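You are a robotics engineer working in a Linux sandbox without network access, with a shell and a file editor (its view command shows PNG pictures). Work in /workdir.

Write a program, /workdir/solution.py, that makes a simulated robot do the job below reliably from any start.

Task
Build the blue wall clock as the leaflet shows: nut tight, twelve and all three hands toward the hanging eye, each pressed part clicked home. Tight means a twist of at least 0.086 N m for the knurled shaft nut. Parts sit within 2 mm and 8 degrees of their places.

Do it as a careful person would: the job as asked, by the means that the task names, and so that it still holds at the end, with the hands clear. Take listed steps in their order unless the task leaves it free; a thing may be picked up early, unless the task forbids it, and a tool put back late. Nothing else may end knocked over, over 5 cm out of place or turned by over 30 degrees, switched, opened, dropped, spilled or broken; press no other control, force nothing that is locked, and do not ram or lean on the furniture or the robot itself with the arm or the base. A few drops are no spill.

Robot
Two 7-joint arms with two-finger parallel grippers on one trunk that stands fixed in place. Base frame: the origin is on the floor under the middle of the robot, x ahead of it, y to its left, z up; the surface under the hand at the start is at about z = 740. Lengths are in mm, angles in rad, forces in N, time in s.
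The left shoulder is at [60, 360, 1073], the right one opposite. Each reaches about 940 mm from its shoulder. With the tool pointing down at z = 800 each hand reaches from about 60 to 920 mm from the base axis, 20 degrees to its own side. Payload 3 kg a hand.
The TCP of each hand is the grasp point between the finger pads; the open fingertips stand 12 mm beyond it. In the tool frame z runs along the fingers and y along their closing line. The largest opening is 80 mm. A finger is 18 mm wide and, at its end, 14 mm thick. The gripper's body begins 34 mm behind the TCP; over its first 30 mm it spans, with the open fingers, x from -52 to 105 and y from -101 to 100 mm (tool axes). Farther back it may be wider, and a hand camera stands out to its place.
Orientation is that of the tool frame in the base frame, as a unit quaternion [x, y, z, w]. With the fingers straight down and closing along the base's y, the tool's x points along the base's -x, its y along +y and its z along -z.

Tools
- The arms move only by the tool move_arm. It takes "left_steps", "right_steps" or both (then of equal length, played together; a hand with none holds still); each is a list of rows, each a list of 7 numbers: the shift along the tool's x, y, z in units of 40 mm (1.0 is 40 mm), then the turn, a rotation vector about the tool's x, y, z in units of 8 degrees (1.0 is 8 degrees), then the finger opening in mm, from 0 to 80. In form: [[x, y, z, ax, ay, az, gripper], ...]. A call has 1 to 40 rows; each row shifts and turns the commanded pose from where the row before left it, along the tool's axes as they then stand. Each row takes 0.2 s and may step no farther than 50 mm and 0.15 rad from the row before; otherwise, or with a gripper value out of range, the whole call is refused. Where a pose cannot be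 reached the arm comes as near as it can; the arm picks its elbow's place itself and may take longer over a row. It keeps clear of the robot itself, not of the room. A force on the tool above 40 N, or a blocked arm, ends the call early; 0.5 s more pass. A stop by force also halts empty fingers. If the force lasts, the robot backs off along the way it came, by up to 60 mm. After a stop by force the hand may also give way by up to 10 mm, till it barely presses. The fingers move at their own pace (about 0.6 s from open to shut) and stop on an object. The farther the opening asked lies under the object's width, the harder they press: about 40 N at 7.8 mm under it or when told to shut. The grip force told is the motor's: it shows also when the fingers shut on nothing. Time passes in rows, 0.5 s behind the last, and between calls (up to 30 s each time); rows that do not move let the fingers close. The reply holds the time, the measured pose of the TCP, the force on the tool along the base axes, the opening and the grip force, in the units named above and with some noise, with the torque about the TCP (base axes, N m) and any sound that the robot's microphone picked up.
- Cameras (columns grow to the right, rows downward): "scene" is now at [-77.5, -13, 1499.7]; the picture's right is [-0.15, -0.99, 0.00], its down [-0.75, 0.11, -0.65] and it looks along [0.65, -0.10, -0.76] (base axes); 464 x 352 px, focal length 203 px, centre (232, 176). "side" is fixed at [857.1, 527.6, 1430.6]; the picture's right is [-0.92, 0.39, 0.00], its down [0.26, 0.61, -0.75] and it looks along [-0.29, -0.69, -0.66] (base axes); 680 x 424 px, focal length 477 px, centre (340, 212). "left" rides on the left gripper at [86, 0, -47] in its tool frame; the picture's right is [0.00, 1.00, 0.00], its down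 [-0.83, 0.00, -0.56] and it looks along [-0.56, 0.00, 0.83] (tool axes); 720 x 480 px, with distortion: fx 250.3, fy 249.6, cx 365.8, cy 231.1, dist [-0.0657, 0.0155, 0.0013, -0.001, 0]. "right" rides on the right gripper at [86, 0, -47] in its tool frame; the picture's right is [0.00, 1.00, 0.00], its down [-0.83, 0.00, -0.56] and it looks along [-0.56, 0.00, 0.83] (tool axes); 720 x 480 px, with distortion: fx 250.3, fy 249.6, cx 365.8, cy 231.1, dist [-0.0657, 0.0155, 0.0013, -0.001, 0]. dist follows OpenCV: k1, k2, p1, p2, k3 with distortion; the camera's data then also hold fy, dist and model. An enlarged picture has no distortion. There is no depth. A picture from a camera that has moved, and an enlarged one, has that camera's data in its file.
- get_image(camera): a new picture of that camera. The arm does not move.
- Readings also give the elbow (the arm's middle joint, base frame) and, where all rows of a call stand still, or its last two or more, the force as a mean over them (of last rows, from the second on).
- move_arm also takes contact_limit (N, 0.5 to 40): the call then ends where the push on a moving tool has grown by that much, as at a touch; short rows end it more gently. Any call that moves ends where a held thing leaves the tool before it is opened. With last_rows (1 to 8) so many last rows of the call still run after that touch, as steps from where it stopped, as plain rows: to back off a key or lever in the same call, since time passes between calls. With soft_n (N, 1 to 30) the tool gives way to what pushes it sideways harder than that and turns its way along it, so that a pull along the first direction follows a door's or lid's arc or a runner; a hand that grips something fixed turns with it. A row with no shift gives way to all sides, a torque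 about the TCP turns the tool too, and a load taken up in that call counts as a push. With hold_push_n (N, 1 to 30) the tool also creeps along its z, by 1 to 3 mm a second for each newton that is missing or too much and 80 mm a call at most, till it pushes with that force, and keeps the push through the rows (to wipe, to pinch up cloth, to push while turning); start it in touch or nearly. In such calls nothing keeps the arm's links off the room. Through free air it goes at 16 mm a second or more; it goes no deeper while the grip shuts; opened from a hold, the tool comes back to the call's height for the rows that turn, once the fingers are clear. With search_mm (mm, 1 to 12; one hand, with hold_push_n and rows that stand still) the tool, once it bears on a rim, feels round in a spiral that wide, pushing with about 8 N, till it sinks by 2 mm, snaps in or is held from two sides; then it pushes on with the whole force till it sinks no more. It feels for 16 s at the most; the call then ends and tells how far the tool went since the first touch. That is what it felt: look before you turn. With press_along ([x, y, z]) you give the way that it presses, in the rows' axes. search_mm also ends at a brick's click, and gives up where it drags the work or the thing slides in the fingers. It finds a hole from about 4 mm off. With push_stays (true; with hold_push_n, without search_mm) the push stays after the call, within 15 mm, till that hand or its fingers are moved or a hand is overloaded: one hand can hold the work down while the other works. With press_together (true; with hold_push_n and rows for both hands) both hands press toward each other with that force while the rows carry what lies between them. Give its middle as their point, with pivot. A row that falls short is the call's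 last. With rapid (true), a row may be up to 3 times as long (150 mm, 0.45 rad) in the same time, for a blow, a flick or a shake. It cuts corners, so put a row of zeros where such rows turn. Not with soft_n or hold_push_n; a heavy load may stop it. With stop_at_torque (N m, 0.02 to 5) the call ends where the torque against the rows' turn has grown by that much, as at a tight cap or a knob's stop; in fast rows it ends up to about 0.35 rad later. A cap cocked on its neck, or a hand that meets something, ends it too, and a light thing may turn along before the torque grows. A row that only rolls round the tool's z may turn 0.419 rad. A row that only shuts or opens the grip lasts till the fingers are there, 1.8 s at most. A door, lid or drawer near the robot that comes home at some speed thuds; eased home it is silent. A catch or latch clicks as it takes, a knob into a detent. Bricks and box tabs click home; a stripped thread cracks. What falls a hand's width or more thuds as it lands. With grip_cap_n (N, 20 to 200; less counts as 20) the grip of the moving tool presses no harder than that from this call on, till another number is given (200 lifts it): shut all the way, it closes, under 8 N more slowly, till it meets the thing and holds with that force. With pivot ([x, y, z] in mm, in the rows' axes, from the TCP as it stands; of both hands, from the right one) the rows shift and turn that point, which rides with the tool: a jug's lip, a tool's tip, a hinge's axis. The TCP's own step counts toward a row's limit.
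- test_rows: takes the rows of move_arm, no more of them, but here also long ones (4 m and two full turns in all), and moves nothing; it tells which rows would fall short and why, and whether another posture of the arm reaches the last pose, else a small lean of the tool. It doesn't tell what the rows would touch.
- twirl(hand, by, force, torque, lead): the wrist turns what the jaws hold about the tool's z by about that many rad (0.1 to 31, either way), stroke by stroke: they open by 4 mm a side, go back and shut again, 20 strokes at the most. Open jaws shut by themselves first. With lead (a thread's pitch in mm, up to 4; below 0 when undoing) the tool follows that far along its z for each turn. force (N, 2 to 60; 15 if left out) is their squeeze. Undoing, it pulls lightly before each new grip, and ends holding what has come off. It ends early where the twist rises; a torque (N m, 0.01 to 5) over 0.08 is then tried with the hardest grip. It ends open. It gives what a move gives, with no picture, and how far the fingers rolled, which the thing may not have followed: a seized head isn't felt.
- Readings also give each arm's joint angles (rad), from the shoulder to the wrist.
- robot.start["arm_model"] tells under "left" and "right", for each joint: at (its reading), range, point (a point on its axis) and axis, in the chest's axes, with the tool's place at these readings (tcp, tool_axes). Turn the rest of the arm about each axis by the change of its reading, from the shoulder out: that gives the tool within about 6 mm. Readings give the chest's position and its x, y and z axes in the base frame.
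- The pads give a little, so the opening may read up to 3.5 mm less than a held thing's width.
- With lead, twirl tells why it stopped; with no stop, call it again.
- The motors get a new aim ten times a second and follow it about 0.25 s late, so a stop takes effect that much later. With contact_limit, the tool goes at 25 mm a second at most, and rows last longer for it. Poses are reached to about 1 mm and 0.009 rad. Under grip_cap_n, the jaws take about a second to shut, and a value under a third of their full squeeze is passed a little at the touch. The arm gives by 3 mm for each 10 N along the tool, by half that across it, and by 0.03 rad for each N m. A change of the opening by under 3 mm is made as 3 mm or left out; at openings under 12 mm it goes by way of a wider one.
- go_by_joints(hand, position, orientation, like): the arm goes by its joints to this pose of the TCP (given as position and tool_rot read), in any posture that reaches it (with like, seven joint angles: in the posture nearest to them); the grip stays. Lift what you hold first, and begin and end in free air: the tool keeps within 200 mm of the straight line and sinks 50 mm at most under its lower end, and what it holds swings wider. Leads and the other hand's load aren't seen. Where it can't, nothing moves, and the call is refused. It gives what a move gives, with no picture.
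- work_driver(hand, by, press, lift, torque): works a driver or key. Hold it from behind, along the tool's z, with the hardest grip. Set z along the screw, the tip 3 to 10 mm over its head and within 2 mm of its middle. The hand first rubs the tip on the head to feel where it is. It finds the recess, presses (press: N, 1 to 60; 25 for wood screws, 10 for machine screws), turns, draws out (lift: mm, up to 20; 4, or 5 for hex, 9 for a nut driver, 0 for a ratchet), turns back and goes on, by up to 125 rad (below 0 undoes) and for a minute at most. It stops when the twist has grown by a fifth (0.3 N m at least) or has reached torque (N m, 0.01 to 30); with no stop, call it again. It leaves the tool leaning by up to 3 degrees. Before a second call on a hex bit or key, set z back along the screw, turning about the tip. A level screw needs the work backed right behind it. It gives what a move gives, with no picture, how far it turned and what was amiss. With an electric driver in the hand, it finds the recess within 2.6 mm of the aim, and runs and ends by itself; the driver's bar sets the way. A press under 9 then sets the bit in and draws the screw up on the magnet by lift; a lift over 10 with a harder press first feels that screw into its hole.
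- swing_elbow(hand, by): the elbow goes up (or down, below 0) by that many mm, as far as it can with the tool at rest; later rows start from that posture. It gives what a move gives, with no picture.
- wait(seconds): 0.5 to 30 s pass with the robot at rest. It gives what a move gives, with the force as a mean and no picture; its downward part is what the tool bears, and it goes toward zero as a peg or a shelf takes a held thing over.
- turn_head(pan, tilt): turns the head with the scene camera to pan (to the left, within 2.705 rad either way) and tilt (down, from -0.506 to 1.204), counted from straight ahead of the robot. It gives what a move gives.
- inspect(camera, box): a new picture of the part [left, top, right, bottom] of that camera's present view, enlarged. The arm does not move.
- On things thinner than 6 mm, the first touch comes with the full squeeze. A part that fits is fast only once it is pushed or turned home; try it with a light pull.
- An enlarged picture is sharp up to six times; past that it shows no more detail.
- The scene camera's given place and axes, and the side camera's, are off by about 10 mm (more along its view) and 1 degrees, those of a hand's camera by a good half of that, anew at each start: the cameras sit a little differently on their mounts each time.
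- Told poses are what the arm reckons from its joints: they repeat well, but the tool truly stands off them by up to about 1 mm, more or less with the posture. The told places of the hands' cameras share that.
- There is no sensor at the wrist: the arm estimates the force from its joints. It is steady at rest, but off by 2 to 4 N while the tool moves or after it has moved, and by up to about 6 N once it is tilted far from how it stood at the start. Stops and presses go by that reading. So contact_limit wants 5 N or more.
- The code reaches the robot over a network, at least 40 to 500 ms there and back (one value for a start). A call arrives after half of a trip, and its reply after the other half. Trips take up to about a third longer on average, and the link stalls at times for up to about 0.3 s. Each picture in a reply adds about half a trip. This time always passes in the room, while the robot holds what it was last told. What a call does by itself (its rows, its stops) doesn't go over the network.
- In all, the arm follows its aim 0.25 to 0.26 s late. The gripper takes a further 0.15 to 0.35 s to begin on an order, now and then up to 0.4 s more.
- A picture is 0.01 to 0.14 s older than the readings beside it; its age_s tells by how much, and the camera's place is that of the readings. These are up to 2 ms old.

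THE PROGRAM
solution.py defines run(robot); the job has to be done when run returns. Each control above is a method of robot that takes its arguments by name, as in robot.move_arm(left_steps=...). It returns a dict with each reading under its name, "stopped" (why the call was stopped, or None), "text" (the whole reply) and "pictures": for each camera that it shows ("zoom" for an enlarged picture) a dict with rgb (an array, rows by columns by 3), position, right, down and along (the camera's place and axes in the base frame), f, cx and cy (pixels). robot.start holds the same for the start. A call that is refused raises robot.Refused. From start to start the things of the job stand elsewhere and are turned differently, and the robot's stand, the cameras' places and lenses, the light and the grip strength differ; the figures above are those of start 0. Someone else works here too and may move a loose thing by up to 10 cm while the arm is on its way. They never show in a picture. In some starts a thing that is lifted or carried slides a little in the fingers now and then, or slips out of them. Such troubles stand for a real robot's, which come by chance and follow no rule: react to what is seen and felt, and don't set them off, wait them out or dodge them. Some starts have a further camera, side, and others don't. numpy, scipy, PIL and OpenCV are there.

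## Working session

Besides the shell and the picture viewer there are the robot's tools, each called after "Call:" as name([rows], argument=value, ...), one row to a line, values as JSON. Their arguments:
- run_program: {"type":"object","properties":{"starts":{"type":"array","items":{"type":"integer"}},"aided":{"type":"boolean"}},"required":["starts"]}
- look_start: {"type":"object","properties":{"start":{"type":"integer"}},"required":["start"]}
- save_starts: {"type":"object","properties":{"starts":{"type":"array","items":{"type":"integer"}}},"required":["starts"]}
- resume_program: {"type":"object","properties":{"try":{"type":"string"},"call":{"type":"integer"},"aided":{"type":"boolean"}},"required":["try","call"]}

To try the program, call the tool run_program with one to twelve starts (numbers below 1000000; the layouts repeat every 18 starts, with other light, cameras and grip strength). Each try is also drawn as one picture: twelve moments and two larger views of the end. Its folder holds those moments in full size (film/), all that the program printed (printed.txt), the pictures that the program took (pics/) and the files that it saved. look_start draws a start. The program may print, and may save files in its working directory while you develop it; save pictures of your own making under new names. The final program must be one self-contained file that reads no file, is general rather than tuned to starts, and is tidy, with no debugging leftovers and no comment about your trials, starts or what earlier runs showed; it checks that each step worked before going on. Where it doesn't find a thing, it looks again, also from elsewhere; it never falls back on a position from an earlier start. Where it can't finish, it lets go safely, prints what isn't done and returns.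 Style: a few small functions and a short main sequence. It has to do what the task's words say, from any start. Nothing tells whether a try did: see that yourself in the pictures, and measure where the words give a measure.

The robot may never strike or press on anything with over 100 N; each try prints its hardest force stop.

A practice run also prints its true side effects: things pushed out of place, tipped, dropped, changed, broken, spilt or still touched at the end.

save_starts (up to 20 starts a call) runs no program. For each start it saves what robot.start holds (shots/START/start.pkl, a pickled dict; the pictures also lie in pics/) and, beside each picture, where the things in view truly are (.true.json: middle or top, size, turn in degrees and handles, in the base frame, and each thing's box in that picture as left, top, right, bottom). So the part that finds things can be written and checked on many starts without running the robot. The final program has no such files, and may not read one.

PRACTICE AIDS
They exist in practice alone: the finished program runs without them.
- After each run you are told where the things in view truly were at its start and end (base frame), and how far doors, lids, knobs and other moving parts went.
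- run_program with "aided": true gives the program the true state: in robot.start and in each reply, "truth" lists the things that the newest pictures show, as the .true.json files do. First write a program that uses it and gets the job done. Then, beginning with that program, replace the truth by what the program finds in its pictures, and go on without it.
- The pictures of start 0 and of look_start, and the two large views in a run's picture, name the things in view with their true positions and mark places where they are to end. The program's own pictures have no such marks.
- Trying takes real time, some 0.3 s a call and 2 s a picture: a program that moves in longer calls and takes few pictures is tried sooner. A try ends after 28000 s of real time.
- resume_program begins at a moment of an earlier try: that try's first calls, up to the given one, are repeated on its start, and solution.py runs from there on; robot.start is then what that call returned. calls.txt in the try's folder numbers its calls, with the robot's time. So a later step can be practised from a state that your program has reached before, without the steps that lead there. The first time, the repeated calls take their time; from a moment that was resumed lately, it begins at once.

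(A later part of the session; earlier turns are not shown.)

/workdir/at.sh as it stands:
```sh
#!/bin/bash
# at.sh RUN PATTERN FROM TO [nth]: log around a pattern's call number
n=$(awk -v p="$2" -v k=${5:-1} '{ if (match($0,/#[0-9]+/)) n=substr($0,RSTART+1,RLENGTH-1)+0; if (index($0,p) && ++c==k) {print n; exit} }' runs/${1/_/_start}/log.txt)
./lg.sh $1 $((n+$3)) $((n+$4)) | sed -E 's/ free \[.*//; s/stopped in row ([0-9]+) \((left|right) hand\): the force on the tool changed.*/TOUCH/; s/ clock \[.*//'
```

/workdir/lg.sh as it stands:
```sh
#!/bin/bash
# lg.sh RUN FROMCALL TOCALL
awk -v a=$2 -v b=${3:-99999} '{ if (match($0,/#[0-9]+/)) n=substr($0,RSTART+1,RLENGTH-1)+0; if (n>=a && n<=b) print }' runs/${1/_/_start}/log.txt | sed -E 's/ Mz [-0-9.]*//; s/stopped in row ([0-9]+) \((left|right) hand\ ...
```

View /tmp/a.png

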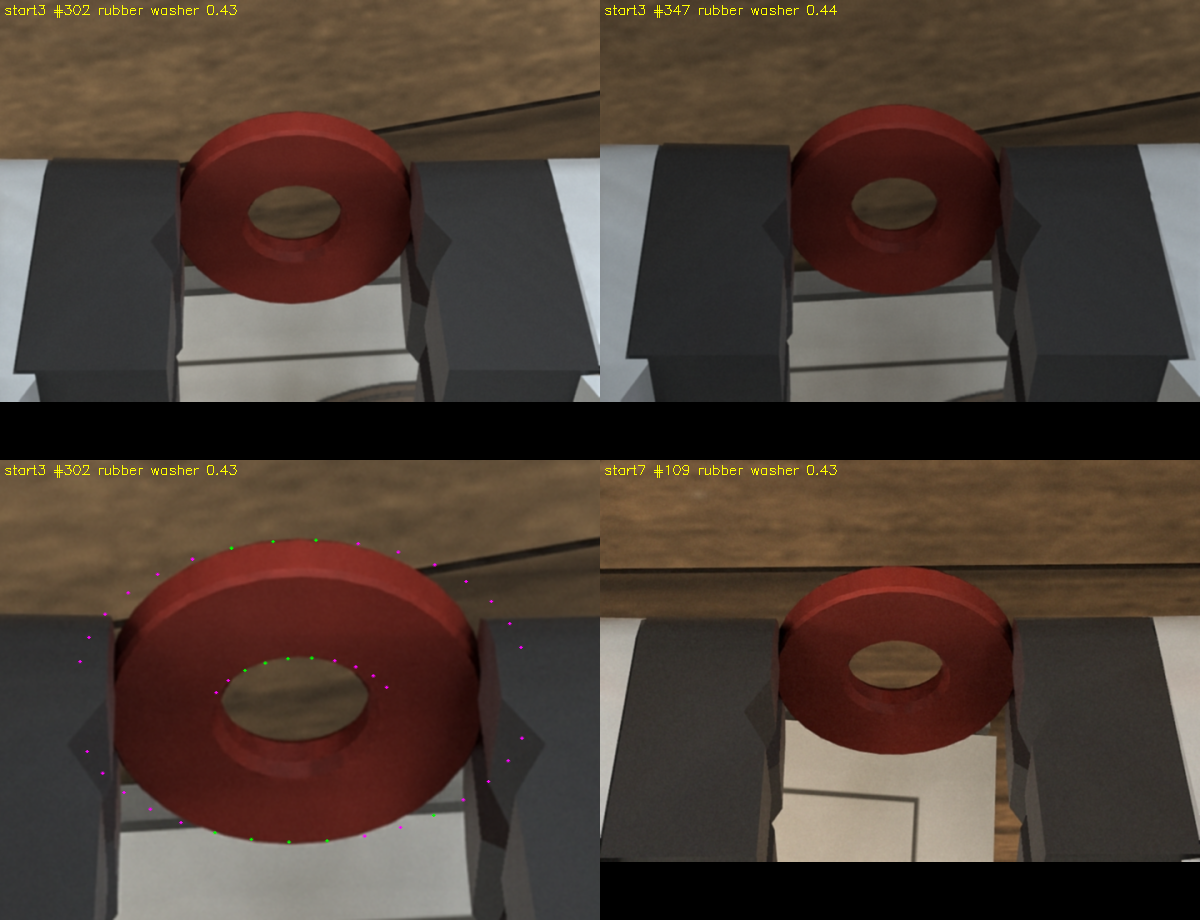

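```bash
cd /workdir && for r in 113 114 121 123 125; do n=$(grep -c "it has left" runs/020_start$r/log.txt); for k in $(seq 1 $n); do echo "--- $r"; awk -v k=$k '{L[NR]=$0} /!!.*it has left/ && ++c==k {for(i=NR-8;i<=NR;i++) if (L[i] !~ /grabbed|====/) print L[i]}' runs/020_start$r/log.txt | sed -E 's/ Mz [-0-9.]*//; s/ free \[.*//; s/ was \[.*//; s/stopped in row ([0-9]+) \((left|right) hand\): /row \1 /; s/ F [-0-9. ]+//; s/ moved.*//' | cut -c1-150 | tail -6; done; done
```

```text
--- 113
  #125 t126.9 l [590.10 529.00 756.40 | 81.3 0.3 -0.0] w13.0/0 g35grip_ca=200.0 | 
  #126 t128.1 l [590.10 529.00 756.40 | 81.3 0.3 -0.0] w13.0/0 g35| 
hand#127 battery [-15.75 -0.07 -8.87 | 0.4 -0.3 0.0] q0.95
  #128 t129.5 l [590.30 529.20 765.20 | 81.3 0.3 -0.0] w13.0/0 g35| 
  #129 t131.4 l [617.60 425.20 806.50 | 36.3 -0.1 0.1] w0.0/0 g27| row 8 the held thing left the tool; the commanded pose is now the measured one
!! battery: it has left the fingers
--- 113
  #626 t735.1 l [500.80 -142.40 772.40 | 1.4 -0.0 0.1] w9.0/0 g36grip_ca=200.0 | 
  #627 t736.3 l [500.80 -142.40 772.40 | 1.4 -0.0 0.1] w9.0/0 g34| 
hand#628 long hand [0.18 -0.01 -12.96 | -90.5 -0.3 0.5] q0.86
  #629 t737.7 l [500.70 -142.40 781.50 | 1.4 -0.0 0.1] w9.0/0 g35| 
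  #630 t739.7 l [643.70 46.10 807.20 | 1.1 0.0 -0.2] w0.0/0 g28| row 8 the held thing left the tool; the commanded pose is now the measured one
!! long hand: it has left the fingers
--- 114
  #189 t296.0 l [720.70 283.70 775.60 | -44.7 -0.3 0.1] w1.1/0 g39grip_ca=200.0 | 
  #190 t297.5 l [720.70 283.80 775.60 | -44.7 -0.3 0.1] w1.1/0 g39| 
hand#191 dial [-0.05 62.58 -21.50 | -59.7 0.1 -0.5] q0.95
  #192 t299.7 l [720.40 283.70 784.90 | -44.7 -0.3 0.1] w1.1/0 g39| 
  #193 t301.6 l [746.80 195.50 840.10 | -32.0 0.3 0.0] w0.0/0 g29| row 5 the held thing left the tool; the commanded pose is now the measured one
!! dial: it has left the fingers
--- 121
  #440 t600.6 l [590.20 -0.50 773.00 | -30.0 -0.2 0.2] w9.6/0 g33grip_ca=200.0 | 
  #441 t602.1 l [590.20 -0.40 773.00 | -30.0 -0.2 0.2] w9.6/0 g33| 
hand#442 stud at 9 [-4.16 0.03 -5.59 | 90.0 0.2 0.1] q0.92
  #443 t604.2 l [590.10 -0.20 782.10 | -30.0 -0.2 0.2] w9.6/0 g33| 
  #444 t606.0 l [660.00 74.00 806.30 | -60.7 0.2 -0.1] w0.0/0 g26| row 6 the held thing left the tool; the commanded pose is now the measured one
!! stud at 9: it has left the fingers
--- 123
  #613 t732.8 r [446.60 -271.90 772.70 | 8.1 0.1 -0.2] w23.6/24 g0contact=8 | 
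  #614 t734.9 r [446.70 -271.80 772.70 | 8.1 0.1 -0.2] w9.0/0 g33grip_ca=200.0 | 
  #615 t736.1 r [446.70 -271.80 772.70 | 8.1 0.1 -0.2] w9.0/0 g33| 
hand#616 long hand [0.21 -0.01 -13.58 | -90.1 0.1 0.5] q0.87
  #617 t737.4 r [446.50 -271.50 774.40 | 8.1 0.2 -0.2] w0.0/0 g26| row 2 the force on the tool passed its limit at 40 N (the readings are from after t
!! long hand: it has left the fingers
--- 123
  #634 t758.3 r [446.10 -271.40 772.90 | 5.3 -0.4 0.2] w23.9/24 g0contact=8 | 
  #635 t760.2 r [446.20 -271.30 773.00 | 5.4 0.1 0.2] w9.0/0 g33grip_ca=200.0 | 
  #636 t761.4 r [446.10 -271.30 773.00 | 5.4 0.1 0.2] w9.0/0 g33| 
hand#637 long hand [0.64 -0.01 -13.64 | -90.0 0.0 0.5] q0.87
  #638 t762.6 r [445.90 -271.00 774.40 | 5.4 0.2 0.2] w0.0/0 g25| row 2 the force on the tool passed its limit at 40 N (the readings are from after th
!! long hand: it has left the fingers
--- 125
  #130 t136.6 l [463.20 392.10 759.10 | 170.1 14.1 -0.1] w12.7/0 g36grip_ca=200.0 | 
  #131 t137.8 l [463.10 392.00 759.00 | 170.1 14.1 -0.1] w12.7/0 g36| 
hand#132 battery [-16.62 0.18 -9.35 | 179.7 0.4 -0.1] q0.99
  #133 t139.1 l [463.70 391.90 767.20 | 170.1 13.9 -0.1] w12.7/0 g36| 
  #134 t144.9 l [620.20 220.40 807.10 | -12.1 -0.1 0.0] w0.0/0 g28| row 26 the held thing left the tool; the commanded pose is now the measured one
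!! battery: it has left the fingers
```

```bash
cd /workdir && for r in 109 121 110 116; do echo "--- $r"; awk '/screw_down nut/{f=1} /sounds nut/{print; exit} f' runs/020_start$r/log.txt | grep "hold_pu\|check z\|!!" | sed -E 's/.*\[[-0-9.]+ [-0-9.]+ ([0-9.]+) \|.*/\1/' | tr '\n' ' '; echo; done; W=170 ./at.sh 020_108 "insert brass" 0 22
```

```text
--- 109
781.40 781.00 780.70 780.40 780.00 781.50 781.20 780.90 780.40 779.90    check z 5.02 
--- 121
781.30 780.90 780.60 780.20 779.90 780.90 780.70 780.20 779.90 779.50 780.90 780.30 779.90 779.70 779.20    check z 4.03 
--- 110
781.40 781.20 781.10 780.90 781.00 782.00 781.90 781.70 781.60 781.50 781.60 781.40 781.30 781.10 781.00 781.90 781.70 781.60 781.60 781.40 782.00 781.80 781.70 781.50 781.30 780.90 780.70 780.60 780.50 780.20 781.70 781.30 781.40 781.00 780.60 781.80 781.20 779.40    check z 1.20 
--- 116
781.50 781.20 781.10 780.80 780.40 782.10 782.00 781.80 781.70 781.30 782.10 781.90 781.70 781.60 781.40 782.00 781.80 781.90 781.70 781.50 781.60 781.40 781.10 780.70 780.40 781.10 780.90 780.40 780.00 779.80 781.70 781.50 781.30 781.10 780.70 781.60 781.40 779.30    check z 1.38 
  #227 r [559.9 115.7 776.2 | 45.0] w19.0/0 g21 F 0.2 1.1 -0.6
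==== #227 insert brass washer
  #228 r [737.5 -13.3 806.0 | 29.7] w19.0/0 g20 F -0.4 1.6 0.4
see#229 see_clock dial [737.19 -13.75 766.33 | -105.5] q0.9 d[0.69 0.09 0.22 | 0.0]
hand#230 brass washer [0.0 -0.03 -6.96 | -0.0] q0.95 was [-0.03 -0.03 -6.99 | -0.0]
  #231 r [737.9 -12.7 791.8 | 29.7] w19.0/0 g20 F -1.8 0.2 1.6
  #232 r [737.6 -12.9 791.3 | 29.7] w19.0/0 g20 F -1.8 0.5 1.4
   off after settle [-0.38 0.14 18.15 | 135.1]
  #233 r [737.1 -12.8 779.4 | 29.7] w19.0/0 g20 F -0.9 0.8 2.0 contact=6 | TOUCH
   off after lower [-0.35 -0.37 6.25 | 135.1]
  #234 r [737.2 -12.9 779.5 | 29.7] w19.0/0 g20 F -1.1 0.6 1.9
  #235 r [737.2 -12.9 779.6 | 29.7] w25.0/25 g0 F -1.0 0.7 1.8
  #236 r [737.1 -13.3 813.8 | 29.7] w25.0/25 g0 F -0.7 0.9 -0.9
==== #236 fasten brass washer
==== #236 check brass washer
see#237 see_clock dial [737.11 -13.72 766.07 | -105.5] q0.98 d[0.53 -0.12 0.08 | -0.1]
see#238 check brass washer [738.13 -12.86 764.45 | -105.5] q0.24 d[-1.1 0.75 -6.32 | 0.0]
  #239 r [749.1 -6.4 881.2 | 29.7] w25.0/25 g0 F -1.5 -0.3 -0.2
see#240 see_clock dial [737.59 -12.95 766.45 | -105.6] q1.0 d[-0.87 0.25 0.38 | -0.0]
see#241 check brass washer [738.65 -12.0 776.39 | -105.6] q0.31 d[-1.2 0.77 5.24 | -0.0]
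!! brass washer: it is not seen in its seat
==== #241 recover brass washer
  #242 r [749.1 -6.6 880.7 | 29.7] w25.0/25 g0 F -1.6 -0.4 -0.5 seconds=0.6
  #243 r [749.1 -6.6 880.7 | 29.7] w25.0/25 g0 F -1.6 -0.5 -0.5
  #244 r [749.1 -6.6 880.7 | 29.7] w31.0/31 g0 F -1.6 -0.3 -0.5
  #245 r [749.7 -6.6 915.2 | 29.5] w31.0/31 g0 F -1.8 1.5 -0.6
  #246 r [629.4 -68.1 1010.7 | -0.3 14.8 -0.1] w31.0/31 g0 F -0.5 -0.2 0.7
likely#247 brass washer r130 [(0.59, 815, 43), (0.35, 867, 62), (0.29, 823, -36), (0.23, 730, -55), (0.23, 754, 30), (0.22, 786, -25)]
see#248 seek brass washer [807.98 40.42 761.7 | 1.0 37.1 1.7] q0.33 d[-7.13 -2.77 1.7 | 1.0 37.1 1.7]
see#249 seek brass washer [837.01 57.89 793.12 | -0.0 38.3 0.1] q0.26 d[-30.11 -4.3 33.12 | -0.0 38.3 0.1]
```

```bash
cd /workdir && ls && wc -l src/*.py && cat src/a_geom.py src/c_parts.py
```

```text
__pycache__
at.sh
base.py
cmp2.py
dev.py
dialcal.pkl
dialmarks.pkl
dialmarks2.pkl
e1.py
ed.py
fing.pkl
fitb.py
fitb2.py
lay.py
lg.sh
lib.py
mk.sh
mock.py
mock2.py
mont.py
mounts.pkl
mx.sh
old
ov.py
pics
reach.py
replay.py
runs
sh.py
shots
solution.py
src
src_019
start0
sv.py
t1.py
t10.py
t11.py
t12.py
t13.py
t14.py
t15.py
t16.py
t17.py
t18.py
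t19.py
t2.py
t20.py
t21.py
t22.py
t23.py
t24.py
t25.py
t26.py
t3.py
t4.py
t5.py
t6.py
t7.py
t8.py
t9.py
tri.py
tri2.py
x1.py
x2.py
x3.py
x4.py
x5.py
x6.py
xh.py
y1.py
y2.py
y3.py
y4.py
   85 src/a_geom.py
  194 src/b_vision.py
   47 src/b_where.py
  116 src/c_models.py
  114 src/c_parts.py
  167 src/d_arm.py
  199 src/e_bench.py
  267 src/f_steps.py
  113 src/z_debug.py
 1302 total
"""Builds the blue wall clock as its leaflet shows.

Each part is found roughly by its colour and then exactly by fitting a model of its edges to an
enlarged picture of a hand camera. The same fit on the fingers tells how that camera is mounted.
Lengths are in mm, angles in degrees, poses are 4 x 4 matrices. A part's own frame has z up and
y toward twelve o'clock.
"""
import collections
import contextlib
import dataclasses
import itertools
import math
import re

import cv2
import numpy as np
from scipy import ndimage
from scipy.spatial.transform import Rotation


class Trouble(Exception):
    """A step did not work."""


class Missing(Trouble):
    """A part is not where it was."""


class Stuck(Exception):
    """The job cannot go on."""


# ---------------------------------------------------------------- poses

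def pose(x=0.0, y=0.0, z=0.0, yaw=0.0, pitch=0.0, roll=0.0):
    m = np.eye(4)
    m[:3, :3] = Rotation.from_euler('ZYX', [yaw, pitch, roll], degrees=True).as_matrix()
    m[:3, 3] = x, y, z
    return m


inv = np.linalg.inv
norm = np.linalg.norm


def carry(m, points):
    return np.asarray(points, float) @ m[:3, :3].T + m[:3, 3]


def wrap(angle, period=360.0):
    return (angle + period / 2) % period - period / 2


def around(limit, pitch):
    return np.arange(-round(limit / pitch), round(limit / pitch) + 1) * pitch


def yaw_of(m):
    return math.degrees(math.atan2(-m[0, 1], m[1, 1]))


def lean_of(m):
    return math.degrees(math.acos(min(1.0, abs(m[2, 2]))))


def level(m):
    return pose(*m[:3, 3], yaw_of(m))


def unrolled(m):
    return pose(*m[:3, 3], math.degrees(math.atan2(m[1, 0], m[0, 0])), -math.degrees(math.asin(m[2, 0])))


def raised(m, dz):
    return pose(z=dz) @ m


def leans(*angles):
    """Turns that lean a thing by these angles, in eight directions."""
    return [pose(yaw=way) @ pose(pitch=angle) @ pose(yaw=-way) for angle in angles for way in range(0, 360, 45)]


def tool_down(point, yaw):
    """The tool pose at a point with the fingers down; at yaw 0 its camera looks ahead."""
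    return pose(*point, yaw, 180)


# ---------------------------------------------------------------- the kit

TABLE = 740.0
FACE = 25.7

Grip = collections.namedtuple('Grip', 'pose opening width')


def grips(places, opening, width):
    """Grips at places (x, y, z, yaw of the tool), each with the hand either way round."""
    return [Grip(tool_down(place[:3], place[3] + turn), opening, width) for place in places for turn in (0, 180)]


def on_wall(radius, z, angles):
    return [(*carry(pose(yaw=angle), (radius, 0, z)), angle + 90) for angle in angles]


@dataclasses.dataclass(eq=False)
class Part:
    name: str
    edges: object
    patches: list
    rest: float             # height of its origin over the table where it lies ready
    top: float              # height of its patches over its origin
    grips: list
    seat: np.ndarray        # its pose in the finished clock's case
    hover: float = 0.0      # so far over its seat it is clear of everything
    rim: float = 0.0        # no higher over its seat it has entered
    push: tuple = ()        # where on it the fingertips press it home, and their opening
    period: int = 360       # turned by so much it is the same; 0 if it is round
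    margin: float = 58.0    # the room that it, or what it lies on, takes on the table
    squeeze: float = 200.0
    tight: bool = False     # it is felt into its seat and pressed home in the fingers
    clicks: int = 1
    rolls: bool = False
    lies: tuple = tuple(leans(14))  # how else than level it may come to lie
    doubt: float = 0.0      # it may lie so much higher or lower than thought, and then also aslant
    view: View = None       # the picture that it was found in
    pose: np.ndarray = None
    source: np.ndarray = None
    stand: np.ndarray = None
    inside: bool = False
    home: bool = False
    sounds: list = dataclasses.field(default_factory=list)

    def __post_init__(self):
        self.outline = self.edges(np.array([0.0, -1.0, 300.0]))[:, :3]
        self.size = norm(self.outline[:, :2], axis=1).max()
        self.twins = [pose(yaw=angle) for angle in range(0, 360, self.period or 15)]

    def distance(self, point):
        """How far beside the part a point lies."""
        hull = cv2.convexHull(carry(self.pose, self.outline)[:, :2].astype(np.float32))
        return -cv2.pointPolygonTest(hull, (float(point[0]), float(point[1])), True)

    def ways_in(self, frame):
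        """The poses in which it is right in a clock at this pose."""
        return [frame @ self.seat @ twin for twin in self.twins[:1 if self.seat[:2, 3].any() else None]]

    def grip_at(self, m, grip):
        """The tool's pose for a grip; a small round part is taken upright even if it leans."""
        return (m if self.period else level(m)) @ grip.pose

    def variants(self, m, eye, depth, pitch):
        """How it may lie otherwise than at a pose: higher or lower along a line of sight, or aslant."""
        ray = carry(inv(m), eye) / (eye[2] - m[2, 3])
        lies = [pose()] + [inv(m) @ level(m) @ lie for lie in (pose(), *self.lies) if self.doubt]
        return [pose(*rise * ray) @ lie for rise in around(depth, pitch) if m[2, 3] + rise > TABLE - 5 for lie in lies]

    def slack(self, side=2.0):
        """How far a fit may move it: along x, y and z, and about these."""
        spread, tilt = self.doubt / 5, 5 * bool(self.doubt)
        return side + spread, side + spread, 1.5 + spread, tilt, tilt, 2 if self.period else 0


def kit():
    """The parts in the leaflet's order."""
    hub = lambda width: grips([(0, 0, 12.3, 90)], 24, width)
    ring = dict(rest=19.5, period=0, clicks=0, lies=leans(18, 36))
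    washer = dict(ring, top=1, rim=9, squeeze=20)
    slants = [end @ pose(pitch=slant) for end in (pose(), pose(-16.1, yaw=180)) for slant in range(-30, 31, 10)]
    hand = dict(rest=19.8, top=0.8, rim=2.4, tight=True)
    return [
        Part('case', case_edges, [Patch(BROWN, 64)], 0, 14, grips(on_wall(65, 25, (0, -90, 180)), 18, 4.4), np.eye(4)),
        Part('movement', movement_edges,
             [Patch(BLACK, 27), Patch(WHITE, 4, 0, (0, 21), (0, 33)), Patch(WHITE, 3, 0, (21, -4)),
              Patch(WHITE, 2.5, 0, (-21.5, -3))], 0, 17, grips([(0, 0, 30, 0), (0, 0, 30, 90)], 24, 6.7),
             pose(z=4.3), hover=11, rim=3.5, push=((0, 0, 17.5), 13), margin=45),
        Part('battery', battery_edges, [Patch(LEAF, 6, 0, (-19, 0), (3, 0)), Patch(BRASS, 6.5, 0, (16.5, 0))], 11, 3,
             grips([(15.5, 0, 9, 0), (-15.5, 0, 9, 0)], 24, 12.9) + grips([(0, 3, 11, 90), (0, -3, 11, 90)], 62, 49),
             pose(0, -18.2, 12.6), hover=20, rim=14.5, push=((0, -2.3, 7), 0), margin=30, rolls=True,
             lies=slants, doubt=6),
        Part('rubber washer', rubber_edges, [Patch(SCARLET, 10.5, 4.5)], grips=grips([(0, 0, 6.5, 0)], 30, 20.7),
             seat=pose(z=21.8), hover=22, push=((0, 0, 1.7), 11), **washer),
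        Part('dial', dial_edges, [Patch(BLUE, 62)], 14, 8,
             grips(on_wall(62.9, 21.25, [a for a in range(0, 360, 30) if a % 90]), 14, 1.2), pose(z=FACE),
             hover=19, rim=2.5, push=((0, 0, 0), 14), margin=66, clicks=0),
        Part('brass washer', brass_edges, [Patch(BRASS + WHITE, 9.5, 4.5)], grips=grips([(0, 0, 6.5, 0)], 30, 18.6),
             seat=pose(z=FACE + 0.2), hover=18, push=((0, 0, 1.2), 11), **washer),
        Part('nut', nut_edges, [Patch(WHITE, 8.5, 4.3)], top=5, grips=grips([(0, 0, 10, 0)], 28, 16.3),
             seat=pose(z=FACE + 0.8), hover=17.5, rim=6.3, **ring),
        *(Part(f'stud at {hour}', stud_edges, [Patch(BRASS + WHITE, 5)], 27, 0, grips([(0, -4.5, 6.3, 90)], 22, 8.9),
               pose(yaw=-30 * hour) @ pose(0, 51.05, FACE + 5.7), hover=8, rim=3.3, push=((0, -4.5, 0), 0), period=0)
          for hour in (12, 3, 6, 9)),
        Part('short hand', short_edges, [Patch(WHITE, 3.5, 0, (0, 7), (0, 28)), Patch(WHITE, 6, 2.5)],
             grips=hub(10.4), seat=pose(z=FACE + 7.8), hover=11.5, push=((0, 0, 2.5), 7.5), **hand),
        Part('long hand', long_edges, [Patch(WHITE, 2.6, 0, (0, 7), (0, 46)), Patch(WHITE, 5.3, 2)],
             grips=hub(8.9), seat=pose(z=FACE + 11.1), hover=8.5, push=((0, 0, 2.5), 5.5), **hand),
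        Part('sweep hand', sweep_edges, [Patch(SCARLET, 1.3, 0, (0, 6), (0, 48)), Patch(SCARLET, 4.3)],
             grips=hub(7.4), seat=pose(z=FACE + 15.3), hover=5, push=((0, 0, 3.3), 0), **hand),
        Part('bezel', bezel_edges, [Patch(BRASS, 67, 60)], 0.5, 12, grips([(78.5, 0, 15, 0)], 20, 7.4),
             pose(z=FACE + 9.2), hover=15, rim=5, push=((0, 0, 13), 60), period=180, margin=84, clicks=2)]
```

```bash
cd /workdir && cat src/d_arm.py src/f_steps.py
```

```text
# ---------------------------------------------------------------- the arms

CAMERA = pose(86.2, 0, -47.4, pitch=-34.27) @ pose(yaw=90)
REACH = 790.0
CRAMPED = 285.0
OUT_OF_REACH = 5000
TIP = 12.0


class Arm:
    """One arm with its hand camera; grasp is the pose of what it holds, in the tool's frame."""

    def __init__(self, robot, side):
        self.robot, self.side = robot, side
        self.shoulder = np.array([60.0, 360.0 if side == 'left' else -360.0])
        self.lens = robot.start['pictures'][side]
        self.mount = CAMERA
        self.opening = 80.0
        self.sounds = []
        self.grasp, self.held_width = None, 0.0
        self.read(robot.start)

    def hear(self, reply):
        self.sounds += re.findall('snap|click|pop', ' '.join(re.findall('heard.*', reply['text'])))
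        return reply

    def read(self, reply):
        get = lambda name: np.array(reply[f'{self.side}_{name}'], float)
        self.tool = pose(*get('position'))
        self.tool[:3, :3] = Rotation.from_quat(get('tool_rot')).as_matrix()
        self.force, self.width = get('force'), float(get('gripper_width'))
        return self.hear(reply)

    def play(self, rows, **options):
        """Tells whether the rows ran to their end."""
        rows = [[*map(float, row), self.opening] for row in rows]
        reply = self.read(self.robot.move_arm(**{f'{self.side}_steps': rows}, **options))
        if self.grasp is not None and (not self.holds() or 'left the tool' in reply['text']):
            raise Missing('it has left the fingers')
        return not reply['stopped']

    def move(self, *goals, step=40.0, **options):
        """Moves through the goals in rows of at most a step; tells whether it went all the way."""
        rows = []
        for here, goal in zip((self.tool, *goals), goals):
            shift = goal[:3, 3] - here[:3, 3]
            turn = Rotation.from_matrix(here[:3, :3].T @ goal[:3, :3]).as_rotvec()
            n = max(1, math.ceil(norm(shift) / step), math.ceil(norm(turn) / 0.14))
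            for k in range(n):
                axes = here[:3, :3] @ Rotation.from_rotvec(turn * k / n).as_matrix()
                rows.append(np.r_[shift @ axes / n / 40, np.degrees(turn) / n / 8])
        return all(self.play(rows[first:first + 40], **options) for first in range(0, len(rows), 40))

    def stay(self, seconds, **options):
        self.play(np.zeros((round(seconds / 0.2), 6)), **options)

    def lift(self, height, step=25.0):
        self.move(raised(self.tool, height), step=step)

    def lower(self, depth, step=1.5, limit=6):
        """Goes down till it touches something."""
        return not self.move(raised(self.tool, -depth), step=step, contact_limit=limit)

    def span(self, m):
        return norm(m[:2, 3] - self.shoulder)

    def twist(self, m):
        """The wrist's angle at a pose of the tool."""
        return wrap(yaw_of(m) - bearing(m[:3, 3], self.shoulder) + 45) - 45

    def effort(self, m):
        """How awkward a pose of the tool is; it should not lean to the side where the hand is long."""
        twist, span = self.twist(m), self.span(m)
        beyond = span > REACH or span < 235 or not -205 < twist < 115
        return 0.02 * span + max(0, span - 740, CRAMPED - span) + 0.1 * abs(twist) + 150 * (m[2, 0] < -0.1) + OUT_OF_REACH * beyond

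    def near(self, m, reach=REACH - 15):
        """The pose nearest to this one that is well within reach."""
        return pose(*(m[:2, 3] - self.shoulder) * (np.clip(self.span(m), CRAMPED, reach) / self.span(m) - 1)) @ m

    def travel(self, goal, height=TABLE + 100):
        """Goes up, across and down to a goal, turning the wrist the way it has room."""
        height = max(height, min(self.tool[2, 3], goal[2, 3]))
        ends = [np.r_[m[:2, 3], max(height, m[2, 3]), self.twist(m)] for m in (self.tool, goal)]
        way = [self.near(tool_down(p[:3], p[3] + bearing(p, self.shoulder)), REACH) for p in np.linspace(*ends, 4)]
        if norm(ends[0] - ends[1]) < 60:
            way = [way[0], way[-1]]
        if not self.move(*way[int(self.tool[2, 3] > height - 1):], goal, step=45) or norm((self.tool - goal)[:3, 3]) > 15:
            raise Trouble(f'the {self.side} arm did not get through')

    def park(self):
        self.travel(tool_down((420, math.copysign(520, self.shoulder[1]), TABLE + 340), 0), TABLE + 220)

    def settle(self, goal, point=(0, 0, 0)):
        """Corrects till a point of the tool is where it would be at the goal."""
        for _ in range(3):
            miss = carry(goal, point) - carry(self.tool, point)
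            if np.abs(miss).max() < 0.6:
                break
            self.move(pose(*0.8 * miss * (np.abs(miss) > 0.5)) @ self.tool)

    def grip(self, opening, **options):
        self.opening = min(80.0, float(opening))
        self.stay(0.6 if opening else 1.0, **options)

    def holds(self):
        return self.grasp is not None and 0.4 * self.held_width < self.width < self.held_width + 2.5

    def press(self, clicks):
        """Presses down ever harder, giving way sideways, till so many clicks are heard or the arm stops."""
        inward = (self.shoulder - self.tool[:2, 3]) / self.span(self.tool)
        for _ in range(9):
            depth = 2.3 if self.force[2] < 31 else 7.0
            give = 0.15 * self.force[:2] + 0.12 * depth * inward
            if len(self.sounds) >= clicks or not self.move(pose(*give, -depth) @ self.tool, step=2.5):
                break

    def ease(self):
        """Takes the load off the tool."""
        self.stay(0.2)
        for _ in range(3):
            if self.force[2] > 4:
                self.move(pose(*0.15 * self.force[:2], 0.3 * self.force[2]) @ self.tool, step=4)

    def release(self, gap=6.0):
        self.grasp = None
        self.ease()
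        self.grip(self.width + gap)
        self.lift(35)

    def look(self, points, margin):
        """An enlarged picture of some points and so many mm around them."""
        q = carry(inv(self.tool @ self.mount), points)
        slopes = q[:, :2] / q[:, 2:].clip(20)
        k1, k2 = self.lens['dist'][:2]
        r2 = (slopes ** 2).sum(1, keepdims=True).clip(0, 3)
        uv = self.lens['f'] * slopes * (1 + k1 * r2 + k2 * r2 ** 2) + [self.lens['cx'], self.lens['cy']]
        low, high = uv.min(0).clip(0, [720, 480]), uv.max(0).clip(0, [720, 480])
        half = (high - low) / 2 + margin * self.lens['f'] / q[:, 2].clip(20).mean()
        half = np.array([1.5, 1.0]) * np.clip(max(half / [1.5, 1.0]), 30, 240)
        centre = ((low + high) / 2).clip(half, [720, 480] - half)
        return self.picture(np.r_[centre - half, centre + half])

    def picture(self, box=(0, 0, 720, 480)):
        zoom = self.hear(self.robot.inspect(camera=self.side, box=[round(v) for v in box]))['pictures']['zoom']
        axes = Rotation.from_matrix(np.c_[zoom['right'], zoom['down'], zoom['along']]).as_matrix()
        self.tool = self.tool.copy()
        self.tool[:3, :3] = axes @ CAMERA[:3, :3].T
        return zoom

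    def view(self, picture):
        return View(picture, self.tool, self.mount, self.width)

    def calibrate(self):
        """Finds the camera's true place on the hand from pictures of the fingers."""
        sights = []
        for opening in (16, 50, 80):
            self.grip(opening)
            self.stay(0.2)
            picture = self.picture([250 - opening, 250 - opening / 8, 470 + opening, 420 + opening * 0.7])
            sights.append((View(picture, np.eye(4), CAMERA), fingers(self.width)))
        rough, _ = locate(sights[1:2], np.eye(4), (14, 14, 18), (3, 3, 3, 0.5, 0.5, 0.5), step=2)
        found, agree = fit(sights, rough, (3, 3, 3, 1, 1, 1), 1.5)
        self.mount = inv(found) @ CAMERA
        return agree > 0.6


# ---------------------------------------------------------------- the steps

WEIGHT_ON_NUT = 10


def holding(arm, part, m):
    """The pose of the tool that brings the part in its fingers to a pose."""
    tool = m @ inv(arm.grasp)
    if part.size > 25 and lean_of(tool) > 1.2:
        return tool
    upright = tool_down((0, 0, 0), yaw_of(tool))
    return pose(*m[:3, 3] - carry(upright, arm.grasp[:3, 3])) @ upright


def sight_up(arm, part, plan):
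    """Looks at a part from above and from where the fingers are about to take it."""
    straight = lambda m: m if lean_of(m) > 6 else level(m)
    overlook(arm, part, plan.first, yaw_of(plan.first @ plan.grip.pose))
    first, agree, above = spot(arm, part, plan.first, 8)
    if agree > SURE:
        arm.travel(raised(part.grip_at(straight(first), plan.grip), 24 + part.doubt / 4), 0)
        second, agree, beside = see(arm, part, first, 1, 0, part.variants(first, above[0].eye, 3 + part.doubt / 3, 1.5))
        if agree > SURE - 0.15:
            second[:3, 3] = meet([above[0].eye, beside[0].eye], [first[:3, 3], second[:3, 3]])
            m = fit([above, beside], second, part.slack(), 1)[0]
            return straight(unrolled(m) if part.rolls else m)
    raise Missing('it is not where it was')


def grab(bench, part, plan):
    arm, grip = bench.use(plan.arm), plan.grip
    arm.opening = float(grip.opening)
    part.pose = sight_up(arm, part, plan)
    goal = part.grip_at(part.pose, grip)
    foot = carry(part.pose, part.outline)[:, 2].min()
    arm.settle(raised(goal, 13))
    arm.lower(arm.tool[2, 3] - goal[2, 3], 3, 8)
    if arm.tool[2, 3] > max(goal[2, 3] + 3.5, foot + TIP + 2):
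        raise Trouble('the fingers do not get down beside it')
    if arm.force[2] > 6:
        arm.ease()
    arm.grip(0, grip_cap_n=part.squeeze)
    arm.stay(0.6)
    if abs(arm.width - grip.width) > 0.8 + 0.07 * grip.width:
        raise Trouble('the fingers did not close on it')
    arm.grasp, arm.held_width = inv(arm.tool) @ part.pose, arm.width


def room_needed(bench, part, takings):
    """The least shift of the clock after which an arm can bring a part into it."""
    def serves(frame, reach):
        plan = best_plan(takings, part, frame)
        return plan.cost < OUT_OF_REACH and plan.arm.span(plan.last @ plan.grip.pose) < reach

    if not serves(bench.case.pose, REACH - 10):
        shifts = sorted(itertools.product(range(-120, 31, 10), range(-120, 121, 10)), key=norm)
        for reach, shift in itertools.product((REACH - 35, REACH - 15), shifts):
            if bench.has_room(pose(*shift) @ bench.case.pose) and serves(pose(*shift) @ bench.case.pose, reach):
                return pose(*shift)


def draw_nearer(bench, shift):
    """Slides the clock over the mat, held by its wall."""
    bench.find_clock(-yaw_of(bench.case.pose))
    handle = bench.dial if bench.dial.inside else bench.case
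    handle.pose = bench.seat(handle)
    plan = best_plan(bench.takings(handle), handle, shift @ bench.case.pose)
    grab(bench, handle, plan)
    plan.arm.move(shift @ plan.arm.tool, step=6, contact_limit=15)
    bench.case.pose = level(plan.arm.tool @ plan.arm.grasp) @ inv(handle.seat)
    plan.arm.release()


def pick(bench, part, tried):
    shift = room_needed(bench, part, bench.takings(part, tried))
    if shift is not None:
        draw_nearer(bench, shift)
    plan = best_plan(bench.takings(part, tried), part, bench.case.pose)
    arm = bench.use(plan.arm)
    if part.size < 60:
        bench.find_clock(yaw_of(plan.last @ plan.grip.pose) - yaw_of(bench.case.pose))
    tried.append(part.grip_at(plan.first, plan.grip))
    grab(bench, part, plan)
    tried.pop()
    part.source, part.doubt = part.pose, 0
    see_in_hand(arm, part)
    arm.lift(9, step=3)


def put_back(arm, part):
    arm.travel(raised(part.source @ inv(arm.grasp), 15))
    arm.lower(16)
    part.pose = part.source
    arm.release()


def bring_over(bench, part, fresh):
    """Carries a part low to a hair over its seat, and returns that seat in the clock's frame."""
    arm = bench.arm
    seat = inv(bench.case.pose) @ min(part.ways_in(bench.case.pose), key=lambda m: arm.effort(m @ inv(arm.grasp)))
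    over = lambda height: holding(arm, part, raised(bench.case.pose @ seat, height))
    if part.size > 60 or not fresh:
        bench.find_clock(yaw_of(over(0)) - yaw_of(bench.case.pose))
        see_in_hand(arm, part)
    clear = TABLE + 54 + max(TIP, arm.grasp[2, 3])
    arm.travel(over(max(part.hover + 6, clear - over(0)[2, 3])), clear)
    if part.size < 60 and not bench.see_clock(1, 0, earlier=bench.above) and (fresh or not part.rolls):
        raise Trouble('the clock is not where it was')
    see_in_hand(arm, part)
    arm.move(over(part.hover))
    arm.settle(over(part.hover), arm.grasp[:3, 3])
    return seat


def insert(bench, part, fresh):
    """Brings the part in the fingers to its seat, feels for the way in, and lets it go."""
    arm = bench.arm
    seat = bring_over(bench, part, fresh)
    height = lambda: (arm.tool @ arm.grasp - bench.case.pose @ seat)[2, 3]
    arm.sounds = part.sounds = []
    if not part.tight:
        arm.lower(part.hover + 1.5)
    if height() > part.rim:
        arm.stay(1, hold_push_n=8, search_mm=3)
    if height() > part.rim and not arm.sounds:
        raise Trouble('it did not go in')
    if part.tight:
        arm.press(part.clicks)
    part.pose = arm.tool @ arm.grasp
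    arm.release()
    part.inside, part.home = True, len(part.sounds) >= max(1, part.clicks) and part.sounds[-1] != 'pop'


def push_home(bench, part):
    """Presses on a part with the fingertips; one that does not click is only touched down."""
    point, opening = part.push
    options = [(arm, part.seat @ raised(tool_down(point, yaw), TIP)) for arm in bench.arms for yaw in (90, -90)]
    arm, tool = min(options, key=lambda o: o[0].effort(bench.case.pose @ o[1]) + 8 * (o[0] is not bench.arm))
    bench.use(arm).opening = float(opening)
    bench.find_clock(yaw_of(tool))
    arm.travel(raised(bench.case.pose @ tool, 25), 0)
    arm.settle(raised(bench.case.pose @ tool, 13))
    arm.sounds = []
    arm.lower(15)
    if part.clicks:
        arm.press(max(1, part.clicks - len(part.sounds)))
    arm.ease()
    arm.lift(35)
    part.sounds = part.sounds + arm.sounds
    part.home = bool(part.sounds) and arm.sounds[-1:] != ['pop']


def screw_down(bench, nut):
    """Turns the nut, pressing so that the clock stays, till the hardest grip slips down it or the clock gives way."""
    arm = bench.arm
    for _ in range(12):
        axis = carry(bench.seat(nut), (0, 0, 14.8))
        start = tool_down(axis, 100 + bearing(axis, arm.shoulder))
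        arm.opening = 28.0
        arm.travel(raised(start, 3), 0)
        arm.settle(start)
        arm.grip(0, grip_cap_n=200)
        arm.stay(0.8, hold_push_n=WEIGHT_ON_NUT)
        if abs(arm.width - nut.grips[0].width) > 2:
            raise Trouble('the fingers did not close on it')
        height, heading = arm.tool[2, 3], yaw_of(bench.case.pose)
        for _ in range(4):
            arm.play([(0, 0, 0, 0, 0, 75 / 8 / 5)] * 5, hold_push_n=WEIGHT_ON_NUT)
            if not bench.see_clock(3, 40, -35):
                raise Trouble('the dial is not seen')
            nut.home = height - arm.tool[2, 3] > 1.4 or wrap(heading - yaw_of(bench.case.pose)) > 12
            if nut.home:
                return arm.release(12)
        arm.ease()
        arm.grip(28)
    raise Trouble('it does not get tight')


def check(bench, part):
    """Looks whether a part lies in its seat, if need be once more from above; tells how far over it."""
    for again in (False, True):
        if again or not bench.see_clock(4):
            bench.find_clock(yaw_of(bench.arm.tool) - yaw_of(bench.case.pose))
        seat = bench.seat(part)
        m, agree, _ = see(bench.arm, part, raised(seat, part.rim / 2), 1, depth=2 + part.rim / 2, side=0.3)
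        x, y, z = (inv(seat) @ m)[:3, 3]
        if agree > SURE - 0.1 and math.hypot(x, y) < 2.5 and abs(wrap(yaw_of(m) - yaw_of(seat), part.period or 1)) < 7:
            return z
    raise (Trouble if part.home else Missing)('it is not seen in its seat')


def fasten(bench, part):
    """Makes a part fast that has been put into its place."""
    proud = check(bench, part) > 1.2
    if part.name == 'nut' and not part.home:
        screw_down(bench, part)
        check(bench, part)
    elif not part.home and (part.clicks or proud):
        push_home(bench, part)
        if part.clicks and not part.home:
            raise Trouble('it has not clicked')
        check(bench, part)


def recover(bench, part, troubles):
    """Gets clear after a step has failed, and finds out where the part is."""
    arm = bench.arm
    arm.read(arm.robot.wait(seconds=0.6))
    if arm.holds():
        arm.ease()
        arm.lift(30)
        if len(troubles) % 3 == 0:
            put_back(arm, part)
        return
    slipped = arm.grasp is not None
    if slipped:
        part.pose = arm.tool @ arm.grasp
    arm.release()
    if isinstance(troubles[-1], Missing):
        part.inside = slipped and norm((part.pose - bench.seat(part))[:2, 3]) < 3 and part is not bench.dial
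        if not part.inside:
            bench.find_again(part)


def build_in(bench, part):
    """Puts a part into the clock and makes it fast; a step that fails is tried again."""
    tried, troubles = [], []
    while len(troubles) < 8:
        try:
            if troubles:
                recover(bench, part, troubles)
            fresh = not part.inside and not bench.arm.holds()
            if fresh:
                pick(bench, part, tried)
            if not part.inside:
                insert(bench, part, fresh)
            fasten(bench, part)
            return bench.built.append(part)
        except Trouble as trouble:
            print(f'{part.name}: {trouble}')
            troubles.append(trouble)
    raise Stuck(f'the {part.name} is not fast in its place')


def withdraw(bench):
    """Lays down what is still in the fingers and takes the hand away."""
    with contextlib.suppress(Trouble):
        if bench.arm.holds():
            bench.arm.lift(30)
            put_back(bench.arm, bench.loose()[0])
    with contextlib.suppress(Trouble):
        bench.arm.release()
        bench.arm.park()


def run(robot):
    bench = Bench(robot)
    try:
        bench.survey()
        for part in bench.loose():
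            build_in(bench, part)
        print('The clock is built.')
    except (Trouble, Stuck, robot.Refused) as reason:
        print(f'Stopped: {reason}. Not done:', ', '.join(part.name for part in bench.parts if part not in bench.built))
    withdraw(bench)
```

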